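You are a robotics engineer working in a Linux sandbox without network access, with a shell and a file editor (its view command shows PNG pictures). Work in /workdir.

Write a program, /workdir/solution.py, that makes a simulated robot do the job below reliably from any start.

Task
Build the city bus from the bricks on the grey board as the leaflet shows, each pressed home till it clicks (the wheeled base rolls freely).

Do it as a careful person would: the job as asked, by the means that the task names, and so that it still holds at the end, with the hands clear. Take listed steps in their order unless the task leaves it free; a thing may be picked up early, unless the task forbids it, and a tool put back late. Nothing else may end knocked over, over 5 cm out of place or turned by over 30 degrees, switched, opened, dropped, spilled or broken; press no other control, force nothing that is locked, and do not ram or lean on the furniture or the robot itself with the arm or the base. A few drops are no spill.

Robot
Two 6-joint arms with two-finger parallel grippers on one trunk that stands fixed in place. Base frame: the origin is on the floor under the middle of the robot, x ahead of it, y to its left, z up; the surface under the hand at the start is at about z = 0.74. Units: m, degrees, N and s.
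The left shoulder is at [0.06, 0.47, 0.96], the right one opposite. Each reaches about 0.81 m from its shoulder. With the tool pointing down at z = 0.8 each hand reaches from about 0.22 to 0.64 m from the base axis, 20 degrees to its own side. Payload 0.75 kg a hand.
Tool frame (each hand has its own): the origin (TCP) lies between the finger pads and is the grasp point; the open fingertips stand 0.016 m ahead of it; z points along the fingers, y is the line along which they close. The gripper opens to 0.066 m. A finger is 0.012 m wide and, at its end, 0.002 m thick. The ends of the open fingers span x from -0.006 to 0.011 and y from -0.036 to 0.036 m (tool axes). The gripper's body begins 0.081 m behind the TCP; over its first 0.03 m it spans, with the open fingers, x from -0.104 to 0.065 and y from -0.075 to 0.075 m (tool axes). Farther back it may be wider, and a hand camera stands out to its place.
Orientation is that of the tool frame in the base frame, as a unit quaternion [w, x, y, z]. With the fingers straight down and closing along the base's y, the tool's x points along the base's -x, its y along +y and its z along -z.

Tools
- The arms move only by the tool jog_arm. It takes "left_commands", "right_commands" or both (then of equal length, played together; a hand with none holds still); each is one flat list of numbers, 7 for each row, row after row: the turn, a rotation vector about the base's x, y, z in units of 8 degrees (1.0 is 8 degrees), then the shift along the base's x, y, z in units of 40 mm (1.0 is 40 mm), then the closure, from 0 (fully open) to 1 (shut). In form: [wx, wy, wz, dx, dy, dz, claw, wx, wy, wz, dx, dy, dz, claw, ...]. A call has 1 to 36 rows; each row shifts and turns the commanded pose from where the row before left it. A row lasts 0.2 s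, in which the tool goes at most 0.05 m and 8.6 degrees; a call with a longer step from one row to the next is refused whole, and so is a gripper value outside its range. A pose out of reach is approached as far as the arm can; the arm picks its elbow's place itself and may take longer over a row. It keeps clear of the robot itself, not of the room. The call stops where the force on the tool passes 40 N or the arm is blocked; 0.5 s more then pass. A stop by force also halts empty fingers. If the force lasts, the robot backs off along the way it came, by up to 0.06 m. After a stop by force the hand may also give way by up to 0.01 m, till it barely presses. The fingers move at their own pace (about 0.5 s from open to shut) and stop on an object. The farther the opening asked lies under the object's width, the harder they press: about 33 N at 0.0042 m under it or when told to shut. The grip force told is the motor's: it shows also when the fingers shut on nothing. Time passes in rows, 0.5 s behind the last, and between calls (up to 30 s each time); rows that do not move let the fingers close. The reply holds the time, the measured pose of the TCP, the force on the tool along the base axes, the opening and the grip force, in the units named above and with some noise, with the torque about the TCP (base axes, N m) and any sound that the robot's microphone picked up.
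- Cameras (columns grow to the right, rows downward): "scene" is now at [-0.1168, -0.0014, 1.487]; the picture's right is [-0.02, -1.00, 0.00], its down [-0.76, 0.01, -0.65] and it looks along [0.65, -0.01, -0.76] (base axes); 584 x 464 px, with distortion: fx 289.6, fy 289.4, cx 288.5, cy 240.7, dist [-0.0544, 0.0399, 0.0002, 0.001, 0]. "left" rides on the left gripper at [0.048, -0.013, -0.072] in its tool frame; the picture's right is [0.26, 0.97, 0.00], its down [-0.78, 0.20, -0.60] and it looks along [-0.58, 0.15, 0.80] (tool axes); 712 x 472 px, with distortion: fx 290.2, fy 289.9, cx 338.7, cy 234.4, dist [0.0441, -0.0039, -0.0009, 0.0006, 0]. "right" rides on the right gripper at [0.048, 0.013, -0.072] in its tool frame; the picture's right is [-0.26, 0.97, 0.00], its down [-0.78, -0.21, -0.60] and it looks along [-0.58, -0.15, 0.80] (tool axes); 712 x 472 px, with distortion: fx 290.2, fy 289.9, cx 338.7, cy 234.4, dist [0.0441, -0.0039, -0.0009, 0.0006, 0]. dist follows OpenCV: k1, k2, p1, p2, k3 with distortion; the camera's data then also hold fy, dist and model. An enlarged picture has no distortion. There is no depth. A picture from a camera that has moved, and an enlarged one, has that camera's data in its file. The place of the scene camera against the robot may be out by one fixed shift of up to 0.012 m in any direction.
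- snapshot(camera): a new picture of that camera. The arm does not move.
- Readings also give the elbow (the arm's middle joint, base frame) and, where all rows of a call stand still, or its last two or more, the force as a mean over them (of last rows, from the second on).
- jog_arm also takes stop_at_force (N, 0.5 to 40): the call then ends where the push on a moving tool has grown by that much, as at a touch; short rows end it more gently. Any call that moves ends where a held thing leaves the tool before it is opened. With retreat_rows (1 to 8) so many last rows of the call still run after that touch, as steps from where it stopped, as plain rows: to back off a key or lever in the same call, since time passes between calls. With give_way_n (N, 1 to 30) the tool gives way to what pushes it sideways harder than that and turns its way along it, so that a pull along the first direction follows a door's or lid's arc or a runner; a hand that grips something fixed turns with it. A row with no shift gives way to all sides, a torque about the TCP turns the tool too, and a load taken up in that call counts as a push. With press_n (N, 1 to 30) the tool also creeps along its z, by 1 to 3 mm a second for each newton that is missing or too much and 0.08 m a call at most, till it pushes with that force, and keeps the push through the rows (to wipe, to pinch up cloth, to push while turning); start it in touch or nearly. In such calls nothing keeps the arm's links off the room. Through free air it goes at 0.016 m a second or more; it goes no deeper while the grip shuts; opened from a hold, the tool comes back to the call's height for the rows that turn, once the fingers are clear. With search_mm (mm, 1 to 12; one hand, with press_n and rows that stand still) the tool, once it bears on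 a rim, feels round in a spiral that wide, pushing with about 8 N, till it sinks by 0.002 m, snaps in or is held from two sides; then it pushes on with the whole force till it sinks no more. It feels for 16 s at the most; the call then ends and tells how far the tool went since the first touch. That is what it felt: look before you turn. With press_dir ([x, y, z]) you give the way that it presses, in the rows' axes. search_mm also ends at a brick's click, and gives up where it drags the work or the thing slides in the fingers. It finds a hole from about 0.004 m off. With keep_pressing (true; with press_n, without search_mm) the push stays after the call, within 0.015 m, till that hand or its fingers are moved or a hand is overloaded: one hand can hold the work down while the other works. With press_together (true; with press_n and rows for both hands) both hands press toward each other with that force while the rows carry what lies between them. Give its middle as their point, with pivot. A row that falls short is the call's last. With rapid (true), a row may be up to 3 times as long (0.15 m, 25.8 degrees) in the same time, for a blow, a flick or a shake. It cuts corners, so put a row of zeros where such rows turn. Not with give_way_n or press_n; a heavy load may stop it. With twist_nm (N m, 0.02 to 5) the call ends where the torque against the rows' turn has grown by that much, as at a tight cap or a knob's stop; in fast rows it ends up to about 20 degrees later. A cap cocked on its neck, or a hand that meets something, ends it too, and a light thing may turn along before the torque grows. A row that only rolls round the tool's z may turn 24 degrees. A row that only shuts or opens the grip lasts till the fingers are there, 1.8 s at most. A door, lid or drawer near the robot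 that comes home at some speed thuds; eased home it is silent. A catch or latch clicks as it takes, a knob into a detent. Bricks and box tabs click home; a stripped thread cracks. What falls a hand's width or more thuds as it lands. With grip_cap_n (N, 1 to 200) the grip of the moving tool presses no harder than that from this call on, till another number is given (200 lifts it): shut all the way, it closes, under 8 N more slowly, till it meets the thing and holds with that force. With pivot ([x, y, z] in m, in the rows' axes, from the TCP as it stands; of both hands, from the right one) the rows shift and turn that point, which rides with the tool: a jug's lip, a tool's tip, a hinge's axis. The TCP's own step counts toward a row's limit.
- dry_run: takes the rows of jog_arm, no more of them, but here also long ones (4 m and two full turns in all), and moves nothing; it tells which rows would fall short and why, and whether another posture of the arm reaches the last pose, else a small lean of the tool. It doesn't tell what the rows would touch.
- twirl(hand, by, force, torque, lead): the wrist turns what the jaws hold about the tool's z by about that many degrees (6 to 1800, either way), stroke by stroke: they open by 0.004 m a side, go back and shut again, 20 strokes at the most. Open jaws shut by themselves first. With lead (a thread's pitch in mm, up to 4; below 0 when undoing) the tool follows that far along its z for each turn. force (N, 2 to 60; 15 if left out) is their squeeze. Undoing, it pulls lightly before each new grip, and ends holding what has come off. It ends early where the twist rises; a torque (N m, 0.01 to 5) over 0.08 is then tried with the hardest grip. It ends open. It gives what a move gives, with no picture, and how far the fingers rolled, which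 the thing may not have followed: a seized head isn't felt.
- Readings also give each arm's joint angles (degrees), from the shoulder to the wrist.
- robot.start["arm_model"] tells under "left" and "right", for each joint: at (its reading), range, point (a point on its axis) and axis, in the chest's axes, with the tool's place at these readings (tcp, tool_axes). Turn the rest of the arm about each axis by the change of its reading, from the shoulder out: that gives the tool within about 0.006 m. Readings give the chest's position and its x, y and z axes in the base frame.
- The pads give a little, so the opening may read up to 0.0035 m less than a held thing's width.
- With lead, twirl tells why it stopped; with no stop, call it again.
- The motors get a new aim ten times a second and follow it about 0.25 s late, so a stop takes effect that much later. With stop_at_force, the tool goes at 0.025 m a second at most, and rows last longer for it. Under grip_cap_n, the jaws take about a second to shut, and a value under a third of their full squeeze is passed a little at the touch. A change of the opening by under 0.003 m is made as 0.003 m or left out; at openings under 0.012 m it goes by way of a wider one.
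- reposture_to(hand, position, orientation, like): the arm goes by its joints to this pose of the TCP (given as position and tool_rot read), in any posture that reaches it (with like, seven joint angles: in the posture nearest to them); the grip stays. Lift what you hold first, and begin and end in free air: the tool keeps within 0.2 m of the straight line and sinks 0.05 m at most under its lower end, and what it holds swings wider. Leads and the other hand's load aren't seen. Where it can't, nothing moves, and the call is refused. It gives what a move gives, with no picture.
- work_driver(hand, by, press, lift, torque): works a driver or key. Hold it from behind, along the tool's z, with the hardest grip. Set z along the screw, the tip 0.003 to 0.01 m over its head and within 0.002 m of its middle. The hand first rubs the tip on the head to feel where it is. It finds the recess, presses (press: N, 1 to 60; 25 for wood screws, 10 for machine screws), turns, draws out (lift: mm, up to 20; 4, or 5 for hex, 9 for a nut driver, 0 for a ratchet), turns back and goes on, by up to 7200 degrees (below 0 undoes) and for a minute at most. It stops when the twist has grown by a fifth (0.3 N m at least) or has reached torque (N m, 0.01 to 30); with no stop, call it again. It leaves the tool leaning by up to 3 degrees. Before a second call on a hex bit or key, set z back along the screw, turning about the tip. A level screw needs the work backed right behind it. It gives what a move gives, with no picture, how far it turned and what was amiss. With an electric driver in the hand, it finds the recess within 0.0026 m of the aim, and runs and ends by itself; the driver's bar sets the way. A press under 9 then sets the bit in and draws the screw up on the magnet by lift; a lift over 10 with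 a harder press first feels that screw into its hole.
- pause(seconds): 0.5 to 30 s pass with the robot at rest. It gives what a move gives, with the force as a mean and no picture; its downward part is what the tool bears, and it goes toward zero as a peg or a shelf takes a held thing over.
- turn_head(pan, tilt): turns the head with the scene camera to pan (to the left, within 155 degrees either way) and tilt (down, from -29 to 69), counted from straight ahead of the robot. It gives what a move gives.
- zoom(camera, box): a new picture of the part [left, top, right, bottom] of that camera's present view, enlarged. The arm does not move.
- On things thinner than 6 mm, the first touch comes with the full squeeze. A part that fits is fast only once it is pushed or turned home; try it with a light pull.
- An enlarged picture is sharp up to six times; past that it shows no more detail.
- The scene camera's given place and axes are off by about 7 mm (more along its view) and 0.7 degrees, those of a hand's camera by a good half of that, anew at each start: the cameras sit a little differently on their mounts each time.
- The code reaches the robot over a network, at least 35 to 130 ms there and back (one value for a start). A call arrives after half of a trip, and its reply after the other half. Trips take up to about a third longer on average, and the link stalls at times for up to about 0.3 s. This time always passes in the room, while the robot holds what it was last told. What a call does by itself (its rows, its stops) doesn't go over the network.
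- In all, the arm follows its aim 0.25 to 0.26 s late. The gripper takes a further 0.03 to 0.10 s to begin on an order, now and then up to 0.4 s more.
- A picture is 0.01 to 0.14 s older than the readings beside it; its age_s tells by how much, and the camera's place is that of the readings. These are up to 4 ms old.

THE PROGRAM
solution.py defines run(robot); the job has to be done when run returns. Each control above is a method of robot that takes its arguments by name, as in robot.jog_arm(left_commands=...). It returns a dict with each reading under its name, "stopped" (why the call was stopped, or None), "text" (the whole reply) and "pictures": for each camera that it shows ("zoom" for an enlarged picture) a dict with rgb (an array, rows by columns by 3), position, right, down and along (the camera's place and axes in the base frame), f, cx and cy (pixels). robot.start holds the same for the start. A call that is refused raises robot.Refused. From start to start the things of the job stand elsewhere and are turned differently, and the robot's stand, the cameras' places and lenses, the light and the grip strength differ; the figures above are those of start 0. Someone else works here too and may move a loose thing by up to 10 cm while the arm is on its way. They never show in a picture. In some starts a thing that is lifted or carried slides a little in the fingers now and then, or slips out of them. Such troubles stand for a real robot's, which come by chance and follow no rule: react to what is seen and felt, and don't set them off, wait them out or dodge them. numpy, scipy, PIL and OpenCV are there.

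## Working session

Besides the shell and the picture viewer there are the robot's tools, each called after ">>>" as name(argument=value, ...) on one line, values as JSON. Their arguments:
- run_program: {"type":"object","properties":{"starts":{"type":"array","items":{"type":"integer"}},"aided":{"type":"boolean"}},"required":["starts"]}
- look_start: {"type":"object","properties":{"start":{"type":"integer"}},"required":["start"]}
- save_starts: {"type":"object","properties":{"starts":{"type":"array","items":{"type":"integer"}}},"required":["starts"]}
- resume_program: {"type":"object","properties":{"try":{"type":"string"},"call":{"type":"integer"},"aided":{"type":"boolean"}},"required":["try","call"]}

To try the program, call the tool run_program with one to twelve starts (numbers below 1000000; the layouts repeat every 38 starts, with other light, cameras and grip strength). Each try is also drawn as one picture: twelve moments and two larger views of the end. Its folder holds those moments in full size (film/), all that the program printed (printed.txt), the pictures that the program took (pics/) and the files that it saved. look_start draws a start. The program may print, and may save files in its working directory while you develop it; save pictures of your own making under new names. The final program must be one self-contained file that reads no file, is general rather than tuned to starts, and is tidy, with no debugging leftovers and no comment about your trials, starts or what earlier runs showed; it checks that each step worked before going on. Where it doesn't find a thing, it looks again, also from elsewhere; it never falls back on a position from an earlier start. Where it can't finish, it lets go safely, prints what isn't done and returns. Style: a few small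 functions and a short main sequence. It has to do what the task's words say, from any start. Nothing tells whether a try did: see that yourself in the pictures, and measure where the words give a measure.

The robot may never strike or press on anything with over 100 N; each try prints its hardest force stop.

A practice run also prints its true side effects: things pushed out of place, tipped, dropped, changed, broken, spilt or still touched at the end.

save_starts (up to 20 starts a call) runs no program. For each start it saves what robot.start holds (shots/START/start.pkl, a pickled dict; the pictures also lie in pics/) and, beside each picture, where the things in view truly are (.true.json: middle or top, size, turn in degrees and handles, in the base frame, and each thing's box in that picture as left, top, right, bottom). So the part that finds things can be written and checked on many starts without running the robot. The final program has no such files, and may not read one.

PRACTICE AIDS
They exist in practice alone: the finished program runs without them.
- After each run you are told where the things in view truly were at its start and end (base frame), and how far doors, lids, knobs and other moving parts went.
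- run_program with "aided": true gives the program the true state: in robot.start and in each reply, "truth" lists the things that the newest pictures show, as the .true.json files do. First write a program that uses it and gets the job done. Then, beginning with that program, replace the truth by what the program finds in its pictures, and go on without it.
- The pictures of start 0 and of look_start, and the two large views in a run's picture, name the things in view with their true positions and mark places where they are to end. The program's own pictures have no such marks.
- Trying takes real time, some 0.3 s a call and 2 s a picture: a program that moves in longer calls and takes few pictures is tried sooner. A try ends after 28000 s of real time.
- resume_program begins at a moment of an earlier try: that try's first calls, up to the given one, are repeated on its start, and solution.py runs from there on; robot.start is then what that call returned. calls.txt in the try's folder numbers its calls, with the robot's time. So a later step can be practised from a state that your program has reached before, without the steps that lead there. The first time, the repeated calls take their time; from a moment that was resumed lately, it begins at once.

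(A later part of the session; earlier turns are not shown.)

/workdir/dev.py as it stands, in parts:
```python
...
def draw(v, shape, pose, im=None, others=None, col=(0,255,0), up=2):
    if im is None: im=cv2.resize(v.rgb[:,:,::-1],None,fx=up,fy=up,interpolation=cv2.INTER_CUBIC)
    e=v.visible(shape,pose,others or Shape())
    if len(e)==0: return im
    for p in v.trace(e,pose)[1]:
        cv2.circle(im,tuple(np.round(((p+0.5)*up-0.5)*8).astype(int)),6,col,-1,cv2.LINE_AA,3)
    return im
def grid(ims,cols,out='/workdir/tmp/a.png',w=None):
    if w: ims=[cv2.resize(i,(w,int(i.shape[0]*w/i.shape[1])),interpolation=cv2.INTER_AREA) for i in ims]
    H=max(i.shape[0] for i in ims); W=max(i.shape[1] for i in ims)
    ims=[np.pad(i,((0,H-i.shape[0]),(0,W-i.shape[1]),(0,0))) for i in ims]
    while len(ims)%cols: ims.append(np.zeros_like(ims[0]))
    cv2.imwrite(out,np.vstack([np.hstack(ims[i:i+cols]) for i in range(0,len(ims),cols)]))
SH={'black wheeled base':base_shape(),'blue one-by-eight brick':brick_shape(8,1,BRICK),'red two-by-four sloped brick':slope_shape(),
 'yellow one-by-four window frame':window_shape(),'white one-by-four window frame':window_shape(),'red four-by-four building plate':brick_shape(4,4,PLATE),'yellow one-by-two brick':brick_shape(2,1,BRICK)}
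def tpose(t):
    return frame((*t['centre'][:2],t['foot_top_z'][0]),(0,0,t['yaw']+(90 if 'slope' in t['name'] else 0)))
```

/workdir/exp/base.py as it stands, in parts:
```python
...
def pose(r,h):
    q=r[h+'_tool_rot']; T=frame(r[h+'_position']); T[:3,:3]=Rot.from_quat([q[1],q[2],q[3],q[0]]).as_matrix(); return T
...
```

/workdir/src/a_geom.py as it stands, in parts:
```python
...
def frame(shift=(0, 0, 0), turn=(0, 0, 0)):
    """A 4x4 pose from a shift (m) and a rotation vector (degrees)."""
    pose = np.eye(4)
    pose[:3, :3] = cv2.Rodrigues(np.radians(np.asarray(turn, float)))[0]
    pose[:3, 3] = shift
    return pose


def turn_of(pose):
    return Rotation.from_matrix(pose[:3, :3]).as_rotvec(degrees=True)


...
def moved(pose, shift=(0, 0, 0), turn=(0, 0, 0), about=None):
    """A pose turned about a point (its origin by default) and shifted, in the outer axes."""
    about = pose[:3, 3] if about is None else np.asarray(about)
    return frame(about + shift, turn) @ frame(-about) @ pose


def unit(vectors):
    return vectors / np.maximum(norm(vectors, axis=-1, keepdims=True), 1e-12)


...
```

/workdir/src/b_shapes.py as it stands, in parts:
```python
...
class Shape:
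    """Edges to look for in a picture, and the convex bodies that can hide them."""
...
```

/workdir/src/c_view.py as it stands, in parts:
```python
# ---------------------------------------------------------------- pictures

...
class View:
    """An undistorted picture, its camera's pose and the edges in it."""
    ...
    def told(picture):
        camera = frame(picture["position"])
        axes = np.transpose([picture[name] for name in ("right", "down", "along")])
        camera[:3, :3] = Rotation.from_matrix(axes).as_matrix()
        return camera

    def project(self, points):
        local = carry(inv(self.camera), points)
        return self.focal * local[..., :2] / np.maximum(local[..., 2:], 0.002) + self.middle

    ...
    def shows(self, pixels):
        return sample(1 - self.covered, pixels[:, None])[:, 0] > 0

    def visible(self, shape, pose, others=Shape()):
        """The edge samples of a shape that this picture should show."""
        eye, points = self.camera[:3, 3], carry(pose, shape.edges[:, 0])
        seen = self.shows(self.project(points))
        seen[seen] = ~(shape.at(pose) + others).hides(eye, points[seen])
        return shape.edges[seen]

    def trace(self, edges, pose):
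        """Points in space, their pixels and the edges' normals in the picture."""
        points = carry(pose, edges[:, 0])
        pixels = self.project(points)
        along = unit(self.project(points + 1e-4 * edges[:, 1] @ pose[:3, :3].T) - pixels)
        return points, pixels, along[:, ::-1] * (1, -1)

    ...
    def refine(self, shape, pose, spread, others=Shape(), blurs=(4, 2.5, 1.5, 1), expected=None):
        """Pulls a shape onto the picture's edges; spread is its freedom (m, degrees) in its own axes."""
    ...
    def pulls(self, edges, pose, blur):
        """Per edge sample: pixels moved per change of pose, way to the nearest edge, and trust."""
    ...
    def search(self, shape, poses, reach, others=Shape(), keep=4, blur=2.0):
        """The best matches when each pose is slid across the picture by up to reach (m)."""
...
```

View /workdir/tmp/a.png

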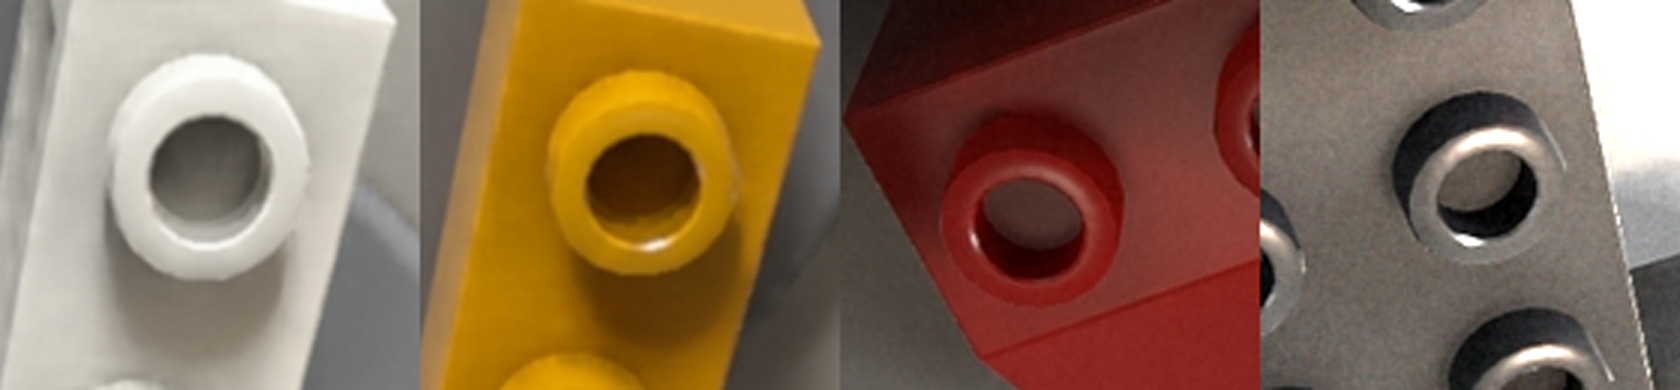

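>>> run_program(starts=[0], aided=true)

```text
start 0: the program crashed; ended at 67 s after 65 calls; force stops 1, the hardest at 44 N; side effects: bus mat is still touched; picture: runs/005_start0/film.png
truly, at the start (base frame, m): black wheeled base middle [0.511, -0.263, 0.764], turned -176.0 degrees; blue one-by-eight brick middle [0.361, -0.309, 0.758], turned 98.0 degrees; blue one-by-eight brick middle [0.304, 0.181, 0.758], turned -88.0 degrees; red two-by-four sloped brick middle [0.439, -0.16, 0.758], turned 71.0 degrees; yellow one-by-four window frame middle [0.285, -0.324, 0.767], turned 88.0 degrees; yellow one-by-four window frame middle [0.454, 0.139, 0.767], turned -155.0 degrees; white one-by-four window frame middle [0.387, 0.216, 0.767], turned -95.0 degrees; white one-by-four window frame middle [0.401, 0.338, 0.767], turned -59.0 degrees; red four-by-four building plate middle [0.558, 0.212, 0.751], turned 6.0 degrees; red four-by-four building plate middle [0.39, -0.466, 0.745], turned -99.0 degrees; yellow one-by-two brick middle [0.574, 0.278, 0.758], turned 110.0 degrees; toy wheel middle [0.443, -0.228, 0.76], turned to 0.0 degrees (shut 0.0, open 360.0); toy wheel middle [0.449, -0.308, 0.76], turned to 0.0 degrees (shut 0.0, open 360.0); toy wheel middle [0.573, -0.218, 0.76], turned to 0.0 degrees (shut 0.0, open 360.0); building board middle [0.435, -0.02, 0.743], turned -90.0 degrees; toy wheel middle [0.579, -0.298, 0.76], turned to 0.0 degrees (shut 0.0, open 360.0)
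truly, at the end (base frame, m): black wheeled base middle [0.511, -0.263, 0.764], turned -176.0 degrees; blue one-by-eight brick middle [0.361, -0.309, 0.758], turned 98.0 degrees; blue one-by-eight brick middle [0.305, 0.182, 0.758], turned -88.0 degrees; red two-by-four sloped brick middle [0.439, -0.16, 0.758], turned 71.0 degrees; yellow one-by-four window frame middle [0.285, -0.324, 0.767], turned 88.0 degrees; yellow one-by-four window frame middle [0.454, 0.139, 0.767], turned -155.0 degrees; white one-by-four window frame middle [0.387, 0.216, 0.767], turned -95.0 degrees; white one-by-four window frame middle [0.401, 0.338, 0.767], turned -59.0 degrees; red four-by-four building plate middle [0.558, 0.212, 0.751], turned 6.0 degrees; red four-by-four building plate middle [0.39, -0.466, 0.745], turned -99.0 degrees; yellow one-by-two brick middle [0.574, 0.278, 0.758], turned 110.0 degrees; building board middle [0.435, -0.02, 0.743], turned -90.0 degrees; toy wheel middle [0.443, -0.228, 0.76], turned to 0.0 degrees (shut 0.0, open 360.0); city bus leaflet middle [0.765, -0.039, 0.873], turned -81.0 degrees
truly, parts that move: toy wheel turns from 0 (shut) to 360 (open) degrees: 0 at the start, 0 to 0 on the way, 0 at the end; toy wheel turns from 0 (shut) to 360 (open) degrees: 0 at the start, 0 to 0 on the way, 0 at the end; toy wheel turns from 0 (shut) to 360 (open) degrees: 0 at the start, 0 to 0 on the way, 0 at the end; toy wheel turns from 0 (shut) to 360 (open) degrees: 0 at the start, 0 to 0 on the way, 0 at the end; toy wheel turns from 0 (shut) to 360 (open) degrees: 0 at the start, 0 to 0 on the way, 0 at the end
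0.775 [0.3791, -0.0049, 0.7765] [-2.8, -4.25, 3.45] [-0.22, 0.25, -0.03] [55.6, 55.9, 0.0, 54.0, -0.1, 70.0, 55.6]
0.771 [0.3793, -0.0046, 0.7737] [0.52, 0.6, 3.88] [-0.2, 0.22, 0.0] [55.6, 56.2, 0.0, 54.2, -0.1, 69.5, 55.6]
0.767 [0.3794, -0.0049, 0.7692] [0.53, 0.03, 3.72] [-0.19, 0.21, 0.01] [55.6, 56.6, 0.0, 54.2, -0.1, 69.0, 55.6]
0.763 [0.3786, -0.0058, 0.7624] [-4.92, -6.98, 3.77] [-0.22, 0.21, -0.02] [55.6, 57.3, 0.0, 54.2, -0.1, 68.7, 55.7]
0.759 [0.3787, -0.0053, 0.7604] [-5.86, -8.34, 6.43] [-0.04, 0.07, -0.05] [55.6, 57.5, 0.0, 54.2, -0.1, 68.4, 55.7]
0.755 [0.3788, -0.0052, 0.7604] [-10.01, -15.54, 11.64] [-0.04, 0.09, -0.06] [55.6, 57.5, 0.0, 54.1, -0.1, 68.4, 55.8]
0.751 [0.3789, -0.0051, 0.7603] [-12.62, -19.33, 17.25] [0.05, 0.03, -0.08] [55.6, 57.6, 0.0, 54.1, -0.1, 68.4, 55.9]
0.747 [0.379, -0.005, 0.7603] [-11.21, -16.48, 22.06] [-0.25, 0.27, -0.03] [55.6, 57.6, 0.0, 54.1, -0.1, 68.4, 55.9]
0.743 [0.3792, -0.0048, 0.7602] [-7.68, -11.38, 26.01] [-0.42, 0.34, -0.04] [55.6, 57.6, 0.0, 54.1, -0.1, 68.3, 56.0]
0.739 [0.3793, -0.0047, 0.7601] [-13.34, -19.63, 31.07] [-0.46, 0.39, -0.04] [55.6, 57.6, 0.0, 54.1, -0.1, 68.3, 56.0]
STOP stopped in row 2 (right hand): the force on the tool passed its limit at 44 N (the readings are from after the stop); the commanded pose is now the measured one
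Traceback (most recent call last):
  File "solution.py", line 60, in run
    print(round(z,3),r['right_position'],r['right_mean force'],r['right_moment'],r['right_joint angles'])
                                         ~^^^^^^^^^^^^^^^^^^^^
KeyError: 'right_mean force'
```

```bash
cd /workdir; sed -i 's/^PITCH, BRICK, PLATE, PLAY = .*/PITCH, BRICK, PLATE, PLAY = 0.016, 0.0192, 0.0064, 0.0002/; s/^STUD_HEIGHT, STUD_RADIUS, STUD_BORE = .*/STUD_HEIGHT, STUD_RADIUS, STUD_BORE = 0.0042, 0.0047, 0.0029/' src/b_shapes.py
cat > t3.py <<'EOF'
exec(open('dev.py').read())
L=pickle.load(open('runs/005_start0/log.pkl','rb'))
things=[t for t in L[0]['r']['truth'] if t['name'] in SH]
pics=[l for l in L if l['kind']=='pic']
ims=[]
for l in pics:
    i={'scenebase':0,'baseside':0,'baseend':0,'slope':3,'window':6}.get(l['tag'])
    if i is None: continue
    t=things[i]; sh=SH[t['name']]; T=tpose(t); v=View(l['pic'])
    c=v.search(sh,[moved(T,(0,0,dz),(0,0,a)) for a in(-4,-2,0,2,4) for dz in (-.006,0,.006)],0.025)
    P,s=max([v.refine(sh,p,[.01,.01,.01,4,4,4]) for p in c],key=lambda r:r[1]); print(l['tag'],s)
    im=draw(v,sh,P); px=v.trace(v.visible(sh,P),P)[1]*2; a=(px.min(0)-20).clip(0).astype(int); b=(px.max(0)+20).astype(int)
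    im=im[a[1]:b[1],a[0]:b[0]]; k=min(560/im.shape[1],480/im.shape[0]); im=cv2.resize(im,None,fx=k,fy=k,interpolation=cv2.INTER_AREA)
    ims.append(cv2.convertScaleAbs(im,alpha=2.2) if i==0 else im)
grid(ims,3)
f=[l for l in pics if l['tag'].startswith('finger')]
grid([cv2.convertScaleAbs(f[i]['pic']['rgb'][:,:,::-1],alpha=1.8) for i in (10,11,16,17)],2,'tmp/b.png')
for i in (10,11,16,17): print({k:v for k,v in f[i]['pic'].items() if k in('f','cx','cy')},f[i]['r']['right_width'],f[i]['pic']['rgb'].shape)
EOF
python3 t3.py
```

```text
scenebase 0.6835528016090393
baseside 0.5867636203765869
baseend 0.660489022731781
slope 0.6687198281288147
slope 0.8400068283081055
window 0.8044725656509399
{'f': 299.2, 'cx': 348.0, 'cy': 235.2} 0.066 (475, 712, 3)
{'f': 616.8, 'cx': 333.3, 'cy': 303.5} 0.066 (475, 712, 3)
{'f': 299.2, 'cx': 348.0, 'cy': 235.2} 0.0168 (475, 712, 3)
{'f': 616.8, 'cx': 333.3, 'cy': 303.5} 0.0168 (475, 712, 3)
```

View /workdir/tmp/a.png

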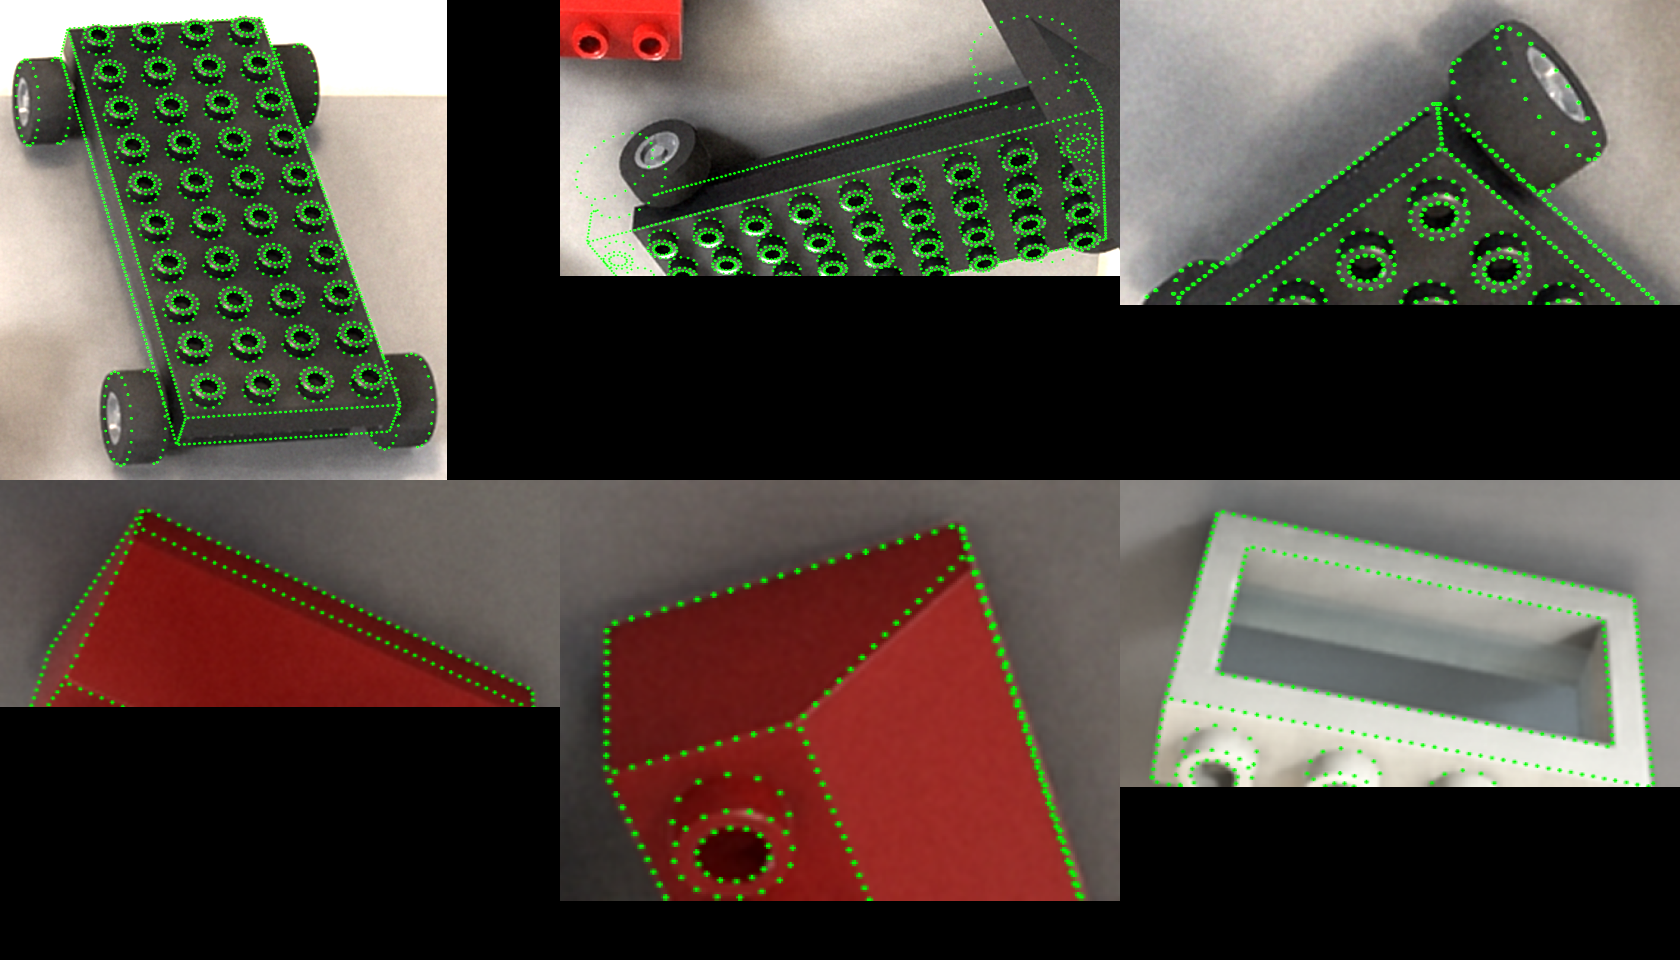

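View /workdir/tmp/b.png

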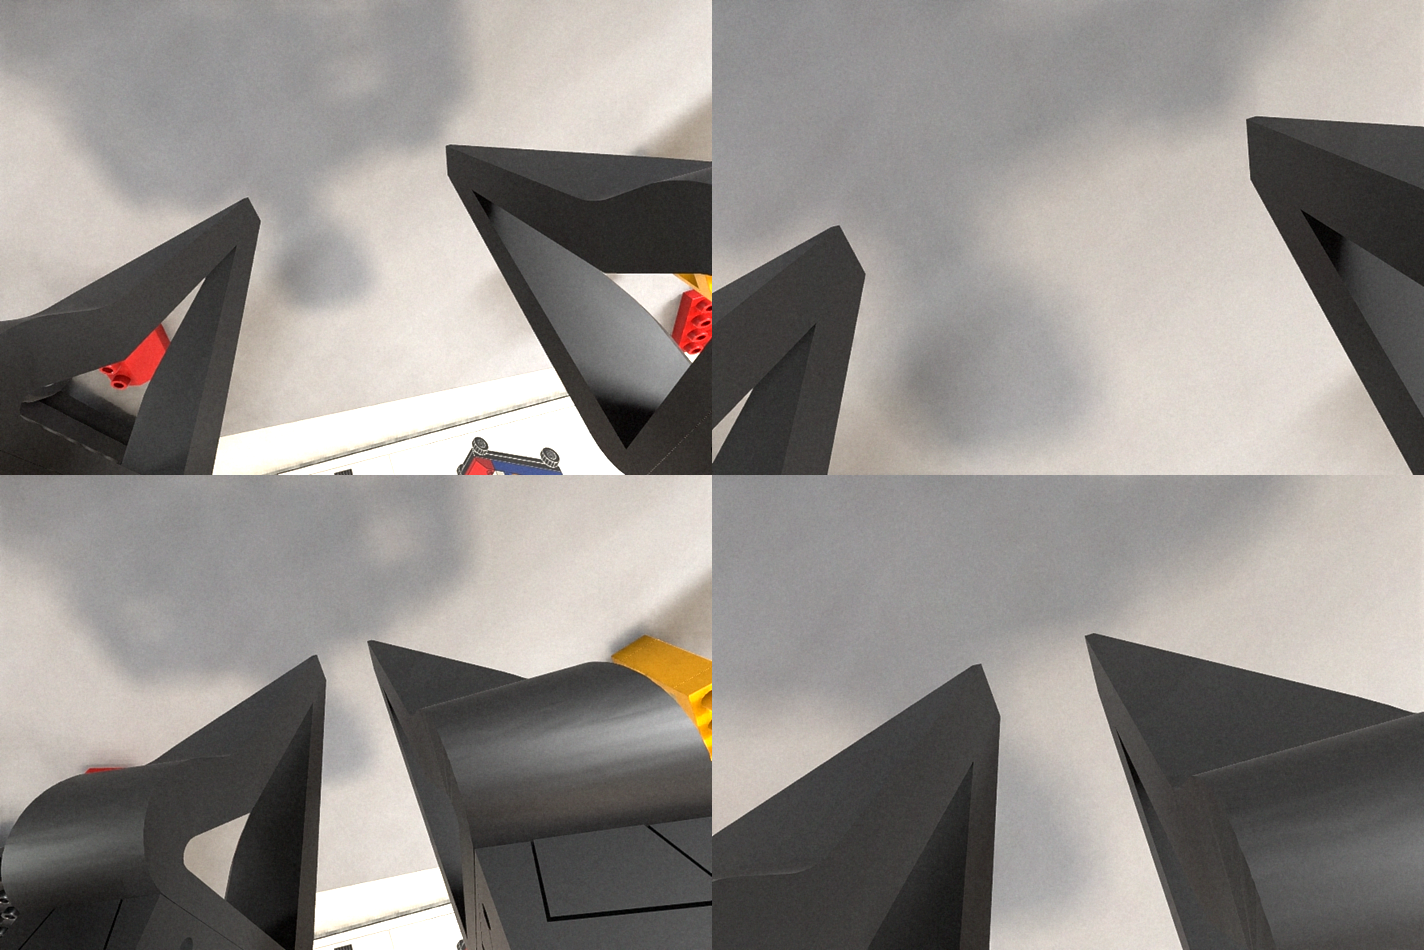

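```bash
cd /workdir; cat > t4.py <<'EOF'
exec(open('dev.py').read())
from scipy.optimize import least_squares
sys.path.insert(0,'exp'); import base
L=pickle.load(open('runs/005_start0/log.pkl','rb'))
f=[l for l in L if l['kind']=='pic' and l['tag']=='fingerz' and l['r'][l['h']+'_width']>0.01]
# nominal mounts: average over all pictures
M={}
for h in('left','right'):
    Ms=[]
    for s in range(20):
        d=pickle.load(open(f'shots/{s}/start.pkl','rb')); Ms.append(inv(base.pose(d,h))@View.told(d['pictures'][h]))
    m=np.eye(4); m[:3,:3]=Rotation.from_matrix([a[:3,:3] for a in Ms]).mean().as_matrix(); m[:3,3]=np.mean([a[:3,3] for a in Ms],0); M[h]=m
    print(h,m[:3,3]*1000,turn_of(m),np.std([turn_of(a) for a in Ms],0))
for l in f: m=inv(base.pose(l['r'],l['h']))@View.told(l['pic']); print(m[:3,3]*1000,turn_of(m))
for h in M: M[h][:3,3]=(0.048,-0.013 if h=='left' else 0.013,-0.072)
V=[View(l['pic']) for l in f]
# params: A(3) B(3) A'(3) C(x,y at z=-20) D(x,y at z=-10) camL(3) camR(3)
def pts(p):
    return p[0:3],p[3:6],p[6:9],np.r_[p[9:11],-20],np.r_[p[11:13],-8]
def cam(p,h):
    return moved(M[h],(p[13:16] if h=='left' else p[16:19])/1000,(p[19:22] if h=='left' else p[22:25]))
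def edges(p,w):
    A,B,A2,C,D=[a/1000 for a in pts(p)]; out=[]
    t=(np.arange(20)[:,None]+1)/21
    for sg in(-1,1):
        g=lambda a:(a+[0,w/2,0])*[1,sg,1]
        for a,b,tt in((A,B,t),(B,C,t),(A2,D,t),(A,A2,t[7:13:2])):
            out.append(np.stack([g(a)+(g(b)-g(a))*tt,np.tile(unit(g(b)-g(a)),(len(tt),1))],1))
    return np.concatenate(out)
p=np.r_[6,0,16,-4,0,16,6,2,16,-12,0,22,8,np.zeros(12)].astype(float)
v=V[4]; obs={-1:[(127,226),(153,273),(119,228),(115,474),(0,298)],1:[(534,119),(539,179),(544,117),(701,474),(711,126)]}
def r0(q):
    v.camera=cam(q,'right'); r=[]
    for sg in(-1,1):
        px=v.project(np.array([(a/1000+[0,.033,0])*[1,sg,1] for a in pts(q)])); o=np.array(obs[sg],float)
        r+=list((px[:3]-o[:3]).ravel())
        for i,j in((3,1),(4,2)): d=unit(o[i]-o[j]); r.append(d[0]*(px[i]-o[j])[1]-d[1]*(px[i]-o[j])[0])
    return np.r_[r,q[13:19]*0.1,q[19:]*10,(q[2]-16)*10,q[8]-16,q[5]-16]
p=least_squares(r0,p).x; print(p)
v=V[0]; v.camera=M['left']; sh=Shape([edges(p,0.066)])
c=v.search(sh,[frame((0,0,z)) for z in np.arange(-.008,.0081,.001)],0.012); P,s=max([v.refine(sh,q,[.01]*3+[.3]*3) for q in c],key=lambda r:r[1]); print(s); p[13:16]=-P[:3,3]*1000
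for blur in(6,4,3,2,1.5,1,1):
    T=[]
    for v,l in zip(V,f):
        v.camera=cam(p,l['h']); e=edges(p,l['r'][l['h']+'_width']); _,px,n=v.trace(e,np.eye(4)); _,o,w=v.pulls(e,np.eye(4),blur)
        T.append((px+o[:,None]*n,n,np.sqrt(w*8*blur**2)*v.shows(px)))
    def res(q):
        r=[]
        for v,l,(t,n,w) in zip(V,f,T):
            v.camera=cam(q,l['h']); r.append(((v.project(edges(q,l['r'][l['h']+'_width'])[:,0])-t)*n).sum(1)*w)
        return np.r_[np.concatenate(r),q[13:19]*0.05,q[19:]*3,(q[2]-16)*10,(q[8]-16)*3,(q[6]-q[0])*3,(q[5]-16)*1]
    o=least_squares(res,p,loss='soft_l1'); p=o.x; print(blur,np.sqrt(np.mean(o.fun**2)),p)
sh=Shape([edges(p,0.066)])
R=[]
for s in range(20):
    d=pickle.load(open(f'shots/{s}/start.pkl','rb')); row=[]
    for h in('left','right'):
        pic=dict(d['pictures'][h]); K=np.array([[pic['f'],0,pic['cx']],[0,pic['fy'],pic['cy']],[0,0,1]]); K2=K.copy(); K2[1,1]=pic['f']
        pic['rgb']=cv2.undistort(pic['rgb'],K,np.array(pic['dist']),None,K2); v=View(pic,M[h])
        c=v.search(sh,[frame((0,0,z)) for z in np.arange(-.008,.0081,.002)],0.012); P,sc=max([v.refine(sh,q,[.01]*3+[.3]*3) for q in c],key=lambda r:r[1])
        row+=[P[:3,3]*1000,turn_of(P),round(sc,2)]; R.append(P[:3,3]*1000)
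    print(s,*row)
print(np.median(R,0),np.std(R,0))
EOF
python3 t4.py
```

```text
left [ 48.33   -12.9272 -73.0914] [-31.147  -23.9056  72.4147] [0.0698 0.0679 0.071 ]
right [ 48.2615  12.7284 -71.9882] [-25.6513 -33.3517 100.8179] [0.0744 0.0896 0.0637]
[ 48.08   -12.5891 -72.6964] [-31.2918 -23.9796  72.3574]
[ 48.0296 -12.4962 -72.7962] [-31.2278 -23.9737  72.3716]
[ 48.4208 -12.704  -73.1545] [-31.2731 -24.0271  72.3623]
[ 48.1289 -12.4503 -73.1214] [-31.2856 -24.0357  72.3691]
[ 48.2738  13.0525 -72.0262] [-25.8409 -33.4399 100.7786]
[ 48.1738  13.0523 -72.0262] [-25.8404 -33.4439 100.7851]
[ 48.1736  13.1523 -72.0264] [-25.8341 -33.4374 100.7864]
[ 48.1738  13.0523 -72.0262] [-25.8341 -33.4374 100.7864]
[  9.2203  -0.4511  15.9987  -0.5825  -0.4078  16.1982   9.2095   0.9488  15.9277 -15.3834   4.0394   6.9842  34.2145  -0.      -0.      -0.      -0.0004  -0.5422  -0.026   -0.      -0.      -0.
  -0.1439  -0.0003   0.3138]
0.8856996893882751
6 1.4599746238170133 [  8.1133   0.0995  16.0163  -1.872    0.047   15.9478   8.358    1.005   15.6963 -15.0336   3.804   17.744   -3.2512   0.0961  -3.1774   0.956   -0.1047  -0.3245  -1.4621   0.0448   0.2763   0.2523
  -0.3     -0.2868   0.5852]
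4 0.9608351430650688 [  7.7989   0.2542  16.0149  -1.6391   0.0517  15.3952   8.2727   0.7949  16.0276 -14.6123   3.7276  17.4256  -2.5505   0.5055  -4.0519   0.7588  -0.5173   0.7609  -2.1687  -0.2219  -0.0036  -0.2246
   0.0232  -0.0274   1.2154]
3 0.9534107785145911 [  7.5612   0.2344  15.9965  -1.5484   0.0271  15.3435   8.332    0.4907  16.1172 -14.5064   3.686   17.4157  -2.2694   0.6477  -3.974    0.8953  -0.6347   0.814   -2.2724  -0.2043  -0.0925  -0.1906
   0.0498   0.0985   1.232 ]
2 0.88918477613341 [  8.0223   0.2144  16.0013  -1.534    0.0046  15.3734   8.3951   0.312   16.0281 -14.4503   3.65    17.4193  -2.2196   0.5824  -3.9187   0.9576  -0.5617   0.6263  -2.1424  -0.2008  -0.0464  -0.1536
  -0.0099   0.0615   1.135 ]
1.5 0.7340730376861712 [  8.4694   0.1981  16.0145  -1.5525  -0.0066  15.4026   8.4485   0.2034  15.887  -14.4469   3.6305  17.3848  -2.1141   0.6001  -4.0017   1.0745  -0.6008   0.2972  -2.1448  -0.249   -0.0928  -0.1765
  -0.1282   0.1023   0.9802]
1 0.520730673794435 [  8.37     0.1549  16.0064  -1.6188  -0.0069  15.4901   8.3862   0.2542  15.9708 -14.5287   3.6375  17.3897  -2.1765   0.4849  -3.8846   1.089   -0.4773  -0.0272  -2.0028  -0.2145  -0.0133  -0.1051
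  -0.222    0.0271   0.7863]
1 0.48408659245765445 [  8.0869   0.1569  16.0024  -1.6377  -0.0045  15.5315   8.3241   0.3155  16.0189 -14.5413   3.6328  17.3837  -2.2069   0.4342  -3.8637   1.0725  -0.4365  -0.1137  -1.9625  -0.2016   0.0116  -0.1005
  -0.2454  -0.002    0.7318]
0 [-0.514   3.3785 -1.5889] [ 0.0274  0.0109 -0.0228] 0.83 [0.509  0.4617 1.7312] [ 0.322  -0.0328 -0.5411] 0.86
1 [-0.5727  0.6632 -3.6899] [-0.0579  0.0248  0.0571] 0.86 [ 0.4808 -2.305  -7.4679] [ 0.0856  0.0706 -0.0651] 0.79
2 [ 3.1356  0.5686 -2.8283] [-0.0926 -0.0419  0.2861] 0.85 [ 1.8935  0.5283 -2.4042] [ 0.2875 -0.0313 -0.4701] 0.86
3 [-1.4899 -1.0816  6.6407] [-0.1585  0.0152  0.3243] 0.9 [ 1.1707 -3.411   5.357 ] [ 0.0476 -0.0449 -0.2134] 0.86
4 [-0.6014 -1.1841  6.6453] [ 0.0998 -0.0386  0.0185] 0.87 [-1.7732 -1.1245 -0.0602] [ 0.0208  0.0552 -0.0216] 0.84
5 [0.6271 2.5825 1.5101] [-0.0698  0.0582  0.0976] 0.81 [-5.0092  1.5507  0.4165] [-0.1201  0.0147  0.1072] 0.81
6 [-0.3396  4.9526  4.68  ] [ 0.0531  0.0384 -0.0514] 0.82 [ 5.3446  1.761  -3.4933] [ 0.1302 -0.0007 -0.3053] 0.84
7 [-3.4038  3.0547  3.5953] [-0.0988  0.0275  0.0902] 0.9 [ 0.8639  0.579  -2.8963] [ 0.0382  0.0157 -0.1547] 0.89
8 [ 3.4841  0.4063 -1.5171] [-0.0704 -0.0254  0.2682] 0.88 [ 4.8984 -1.2449 -6.0218] [-0.0274 -0.057  -0.0863] 0.88
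9 [-5.1764 -3.2243  5.4871] [-0.1865  0.0111  0.2149] 0.81 [ 1.1888 -1.6436  1.7607] [ 0.119  -0.0879 -0.251 ] 0.81
10 [ 6.1215 -1.9847  0.267 ] [-0.0389  0.0094 -0.0461] 0.89 [-4.1144 -1.419   5.5061] [-0.0152  0.0377 -0.0234] 0.81
11 [-4.3203  2.0597  4.423 ] [-0.0983 -0.0082  0.0775] 0.82 [-0.8178 -1.5428  3.2847] [ 0.1649  0.0103 -0.2373] 0.72
12 [-1.3996 -0.8793 -0.1695] [-0.0661  0.0661  0.0328] 0.86 [-2.1988  4.3508  4.188 ] [ 0.2015  0.0032 -0.3304] 0.91
13 [4.259  1.4739 1.669 ] [-0.0936  0.0169  0.323 ] 0.9 [2.9025 1.9064 2.0728] [-0.1764 -0.0171  0.0776] 0.93
14 [3.9416 2.0604 2.0206] [ 0.0647 -0.032   0.0558] 0.89 [ 2.0103  1.8494 -3.8838] [ 0.1158  0.0111 -0.2806] 0.91
15 [-2.3215 -1.1643  2.5848] [-0.0267  0.0304  0.117 ] 0.86 [0.8612 2.0312 2.0337] [-0.0867 -0.012  -0.0286] 0.79
16 [-2.55   -5.2889  4.3666] [-0.2533  0.0142  0.3951] 0.88 [-2.894  -6.8686  5.0464] [ 0.0845 -0.0068 -0.0812] 0.75
17 [-3.2914  3.3515  0.8448] [ 0.1276  0.0068 -0.1467] 0.82 [-2.8146 -4.8343  9.6387] [ 0.0446  0.0508 -0.0426] 0.78
18 [ 4.7315 -2.368  -3.3002] [ 0.0728 -0.0093  0.1518] 0.85 [0.9723 1.2922 7.7005] [-0.1094  0.0139  0.008 ] 0.89
19 [-2.0316 -0.1511 -1.5985] [-0.0284  0.0044  0.0271] 0.86 [3.0758 0.5538 0.2477] [-0.1324 -0.0015 -0.002 ] 0.85
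[0.0706 0.495  1.7001] [2.98   2.5653 3.8468]
```

```bash
cd /workdir; cat >> t4.py <<'EOF'
np.set_printoptions(precision=2)
print('BUNDLE')
items=[(v,l['h'],l['r'][l['h']+'_width'],0 if l['h']=='left' else 1) for v,l in zip(V,f)]
k=0; cams=[]
for s in range(20):
    d=pickle.load(open(f'shots/{s}/start.pkl','rb'))
    for h in('left','right'):
        pic=dict(d['pictures'][h]); K=np.array([[pic['f'],0,pic['cx']],[0,pic['fy'],pic['cy']],[0,0,1]]); K2=K.copy(); K2[1,1]=pic['f']
        pic['rgb']=cv2.undistort(pic['rgb'],K,np.array(pic['dist']),None,K2)
        if s>0: items.append((View(pic,M[h]),h,0.066,k))
        cams.append(np.r_[-R[k],0,0,0]); k+=1
def ed(q,w):
    out=[]; t=(np.arange(20)[:,None]+1.5)/22
    for sg in(-1,1):
        g=lambda a:(a/1000+[0,w/2,0])*[1,sg,1]
        A,B,A2,C,D=pts(q[:13]+sg*q[13:26])
        for a,b in((A,B),(B,C),(A2,D)): out.append(np.stack([g(a)+(g(b)-g(a))*t,np.tile(unit(g(b)-g(a)),(len(t),1))],1))
    return np.concatenate(out)
p0=p[:13].copy(); p0[7]=1.5; p0[12]=3
q=np.r_[p0,np.zeros(13),np.ravel(cams)]
cm=lambda q,h,k: moved(M[h],q[26+6*k:29+6*k]/1000,q[29+6*k:32+6*k],about=(0,0,0.016))
for blur in(6,4,3,2,1.5,1,1):
    T=[]
    for v,h,w,k in items:
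        v.camera=cm(q,h,k); e=ed(q,w); _,px,n=v.trace(e,np.eye(4)); _,o,ww=v.pulls(e,np.eye(4),blur); T.append((px+o[:,None]*n,n,np.sqrt(ww*8*blur**2)*v.shows(px)))
    def res(q):
        r=[]; E={}
        for (v,h,w,k),(t,n,ww) in zip(items,T):
            if w not in E: E[w]=ed(q,w)[:,0]
            v.camera=cm(q,h,k); r.append(((v.project(E[w])-t)*n).sum(1)*ww)
        c=q[26:].reshape(-1,6)
        return np.r_[np.concatenate(r),(c[:,:3]/3).ravel(),(c[:,3:]/0.25).ravel(),(q[2]-16.5)*100,(q[8]-q[2])*3,(q[6]-q[0])*3,(q[5]-q[2])*10,(q[0]+q[3]-5.5)*100,q[13:26]*3]
    o=least_squares(res,q,loss='soft_l1',max_nfev=6); q=o.x; print(blur,np.sqrt(np.mean(o.fun**2)),q[:13],q[13:26])
c=q[26:].reshape(-1,6); print(c.mean(0),c.std(0),c[:2])
print([round(float(np.sqrt(np.mean(o.fun[i*120:(i+1)*120]**2))),2) for i in range(12)])
pickle.dump((q,M),open('tmp/finger.pkl','wb'))
grid([draw(items[i][0],Shape([ed(q,items[i][2])]),np.eye(4),up=1) for i in (0,3,4,7)],2)
EOF
python3 t4.py | sed -n '/BUNDLE/,$p'
```

```text
BUNDLE
6 1.309613889213233 [  7.71   0.18  16.3   -1.75  -0.01  15.71   8.28   1.87  16.05 -14.43   3.6   15.74   3.85] [-0.   -0.01  0.03  0.15 -0.04 -0.02  0.08  0.18  0.05  0.1  -0.07 -0.28  0.48]
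4 1.0147794598967121 [  7.01   0.21  16.27  -1.52   0.02  15.98   8.1    1.84  16.08 -14.09   3.4   14.93   6.06] [ 0.   -0.02 -0.01  0.08 -0.02 -0.03 -0.12  0.16 -0.01  0.1  -0.08 -0.41  0.85]
3 0.5294067590358038 [  7.07   0.26  16.42  -1.57   0.01  15.9    8.05   2.05  16.11 -14.03   3.36  14.89   6.4 ] [ 0.    0.   -0.02  0.05 -0.03 -0.05 -0.11  0.16 -0.    0.11 -0.1  -0.28  0.86]
2 0.5651442344433404 [  7.2    0.06  16.83  -1.7   -0.01  16.76   7.99   1.64  17.42 -14.83   3.62  13.9   10.14] [ 0.01 -0.04  0.01 -0.02 -0.08 -0.03 -0.17  0.22 -0.02 -0.19 -0.03 -0.44  1.16]
1.5 0.49510736843336295 [  7.17   0.13  16.8   -1.67  -0.03  16.37   7.92   1.9   17.18 -14.85   3.65  13.11  12.35] [-0.01 -0.05  0.01  0.   -0.07 -0.01 -0.13  0.21  0.01 -0.13 -0.04 -0.32  0.83]
1 0.3294886237294482 [  7.15   0.02  16.36  -1.65  -0.02  16.43   7.93   1.9   17.13 -14.8    3.62  13.01  12.63] [-0.01 -0.05  0.01 -0.01 -0.06 -0.   -0.12  0.18  0.01 -0.16 -0.02 -0.23  0.51]
1 0.2847254745442294 [  7.16   0.07  16.55  -1.66  -0.02  16.42   7.93   1.9   17.13 -14.81   3.62  13.01  12.64] [-0.01 -0.04  0.01 -0.01 -0.06 -0.   -0.12  0.18  0.01 -0.16 -0.02 -0.23  0.49]
[-0.23 -0.06 -0.57  0.    0.02  0.04] [2.98 2.55 3.84 0.19 0.14 0.25] [[ 0.5  -3.49  1.86  0.01  0.46  0.16]
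 [-0.33 -0.43 -1.03 -0.3   0.14  0.71]]
[0.25, 0.2, 0.36, 0.34, 0.23, 0.22, 0.25, 0.21, 0.13, 0.2, 0.15, 0.14]
```

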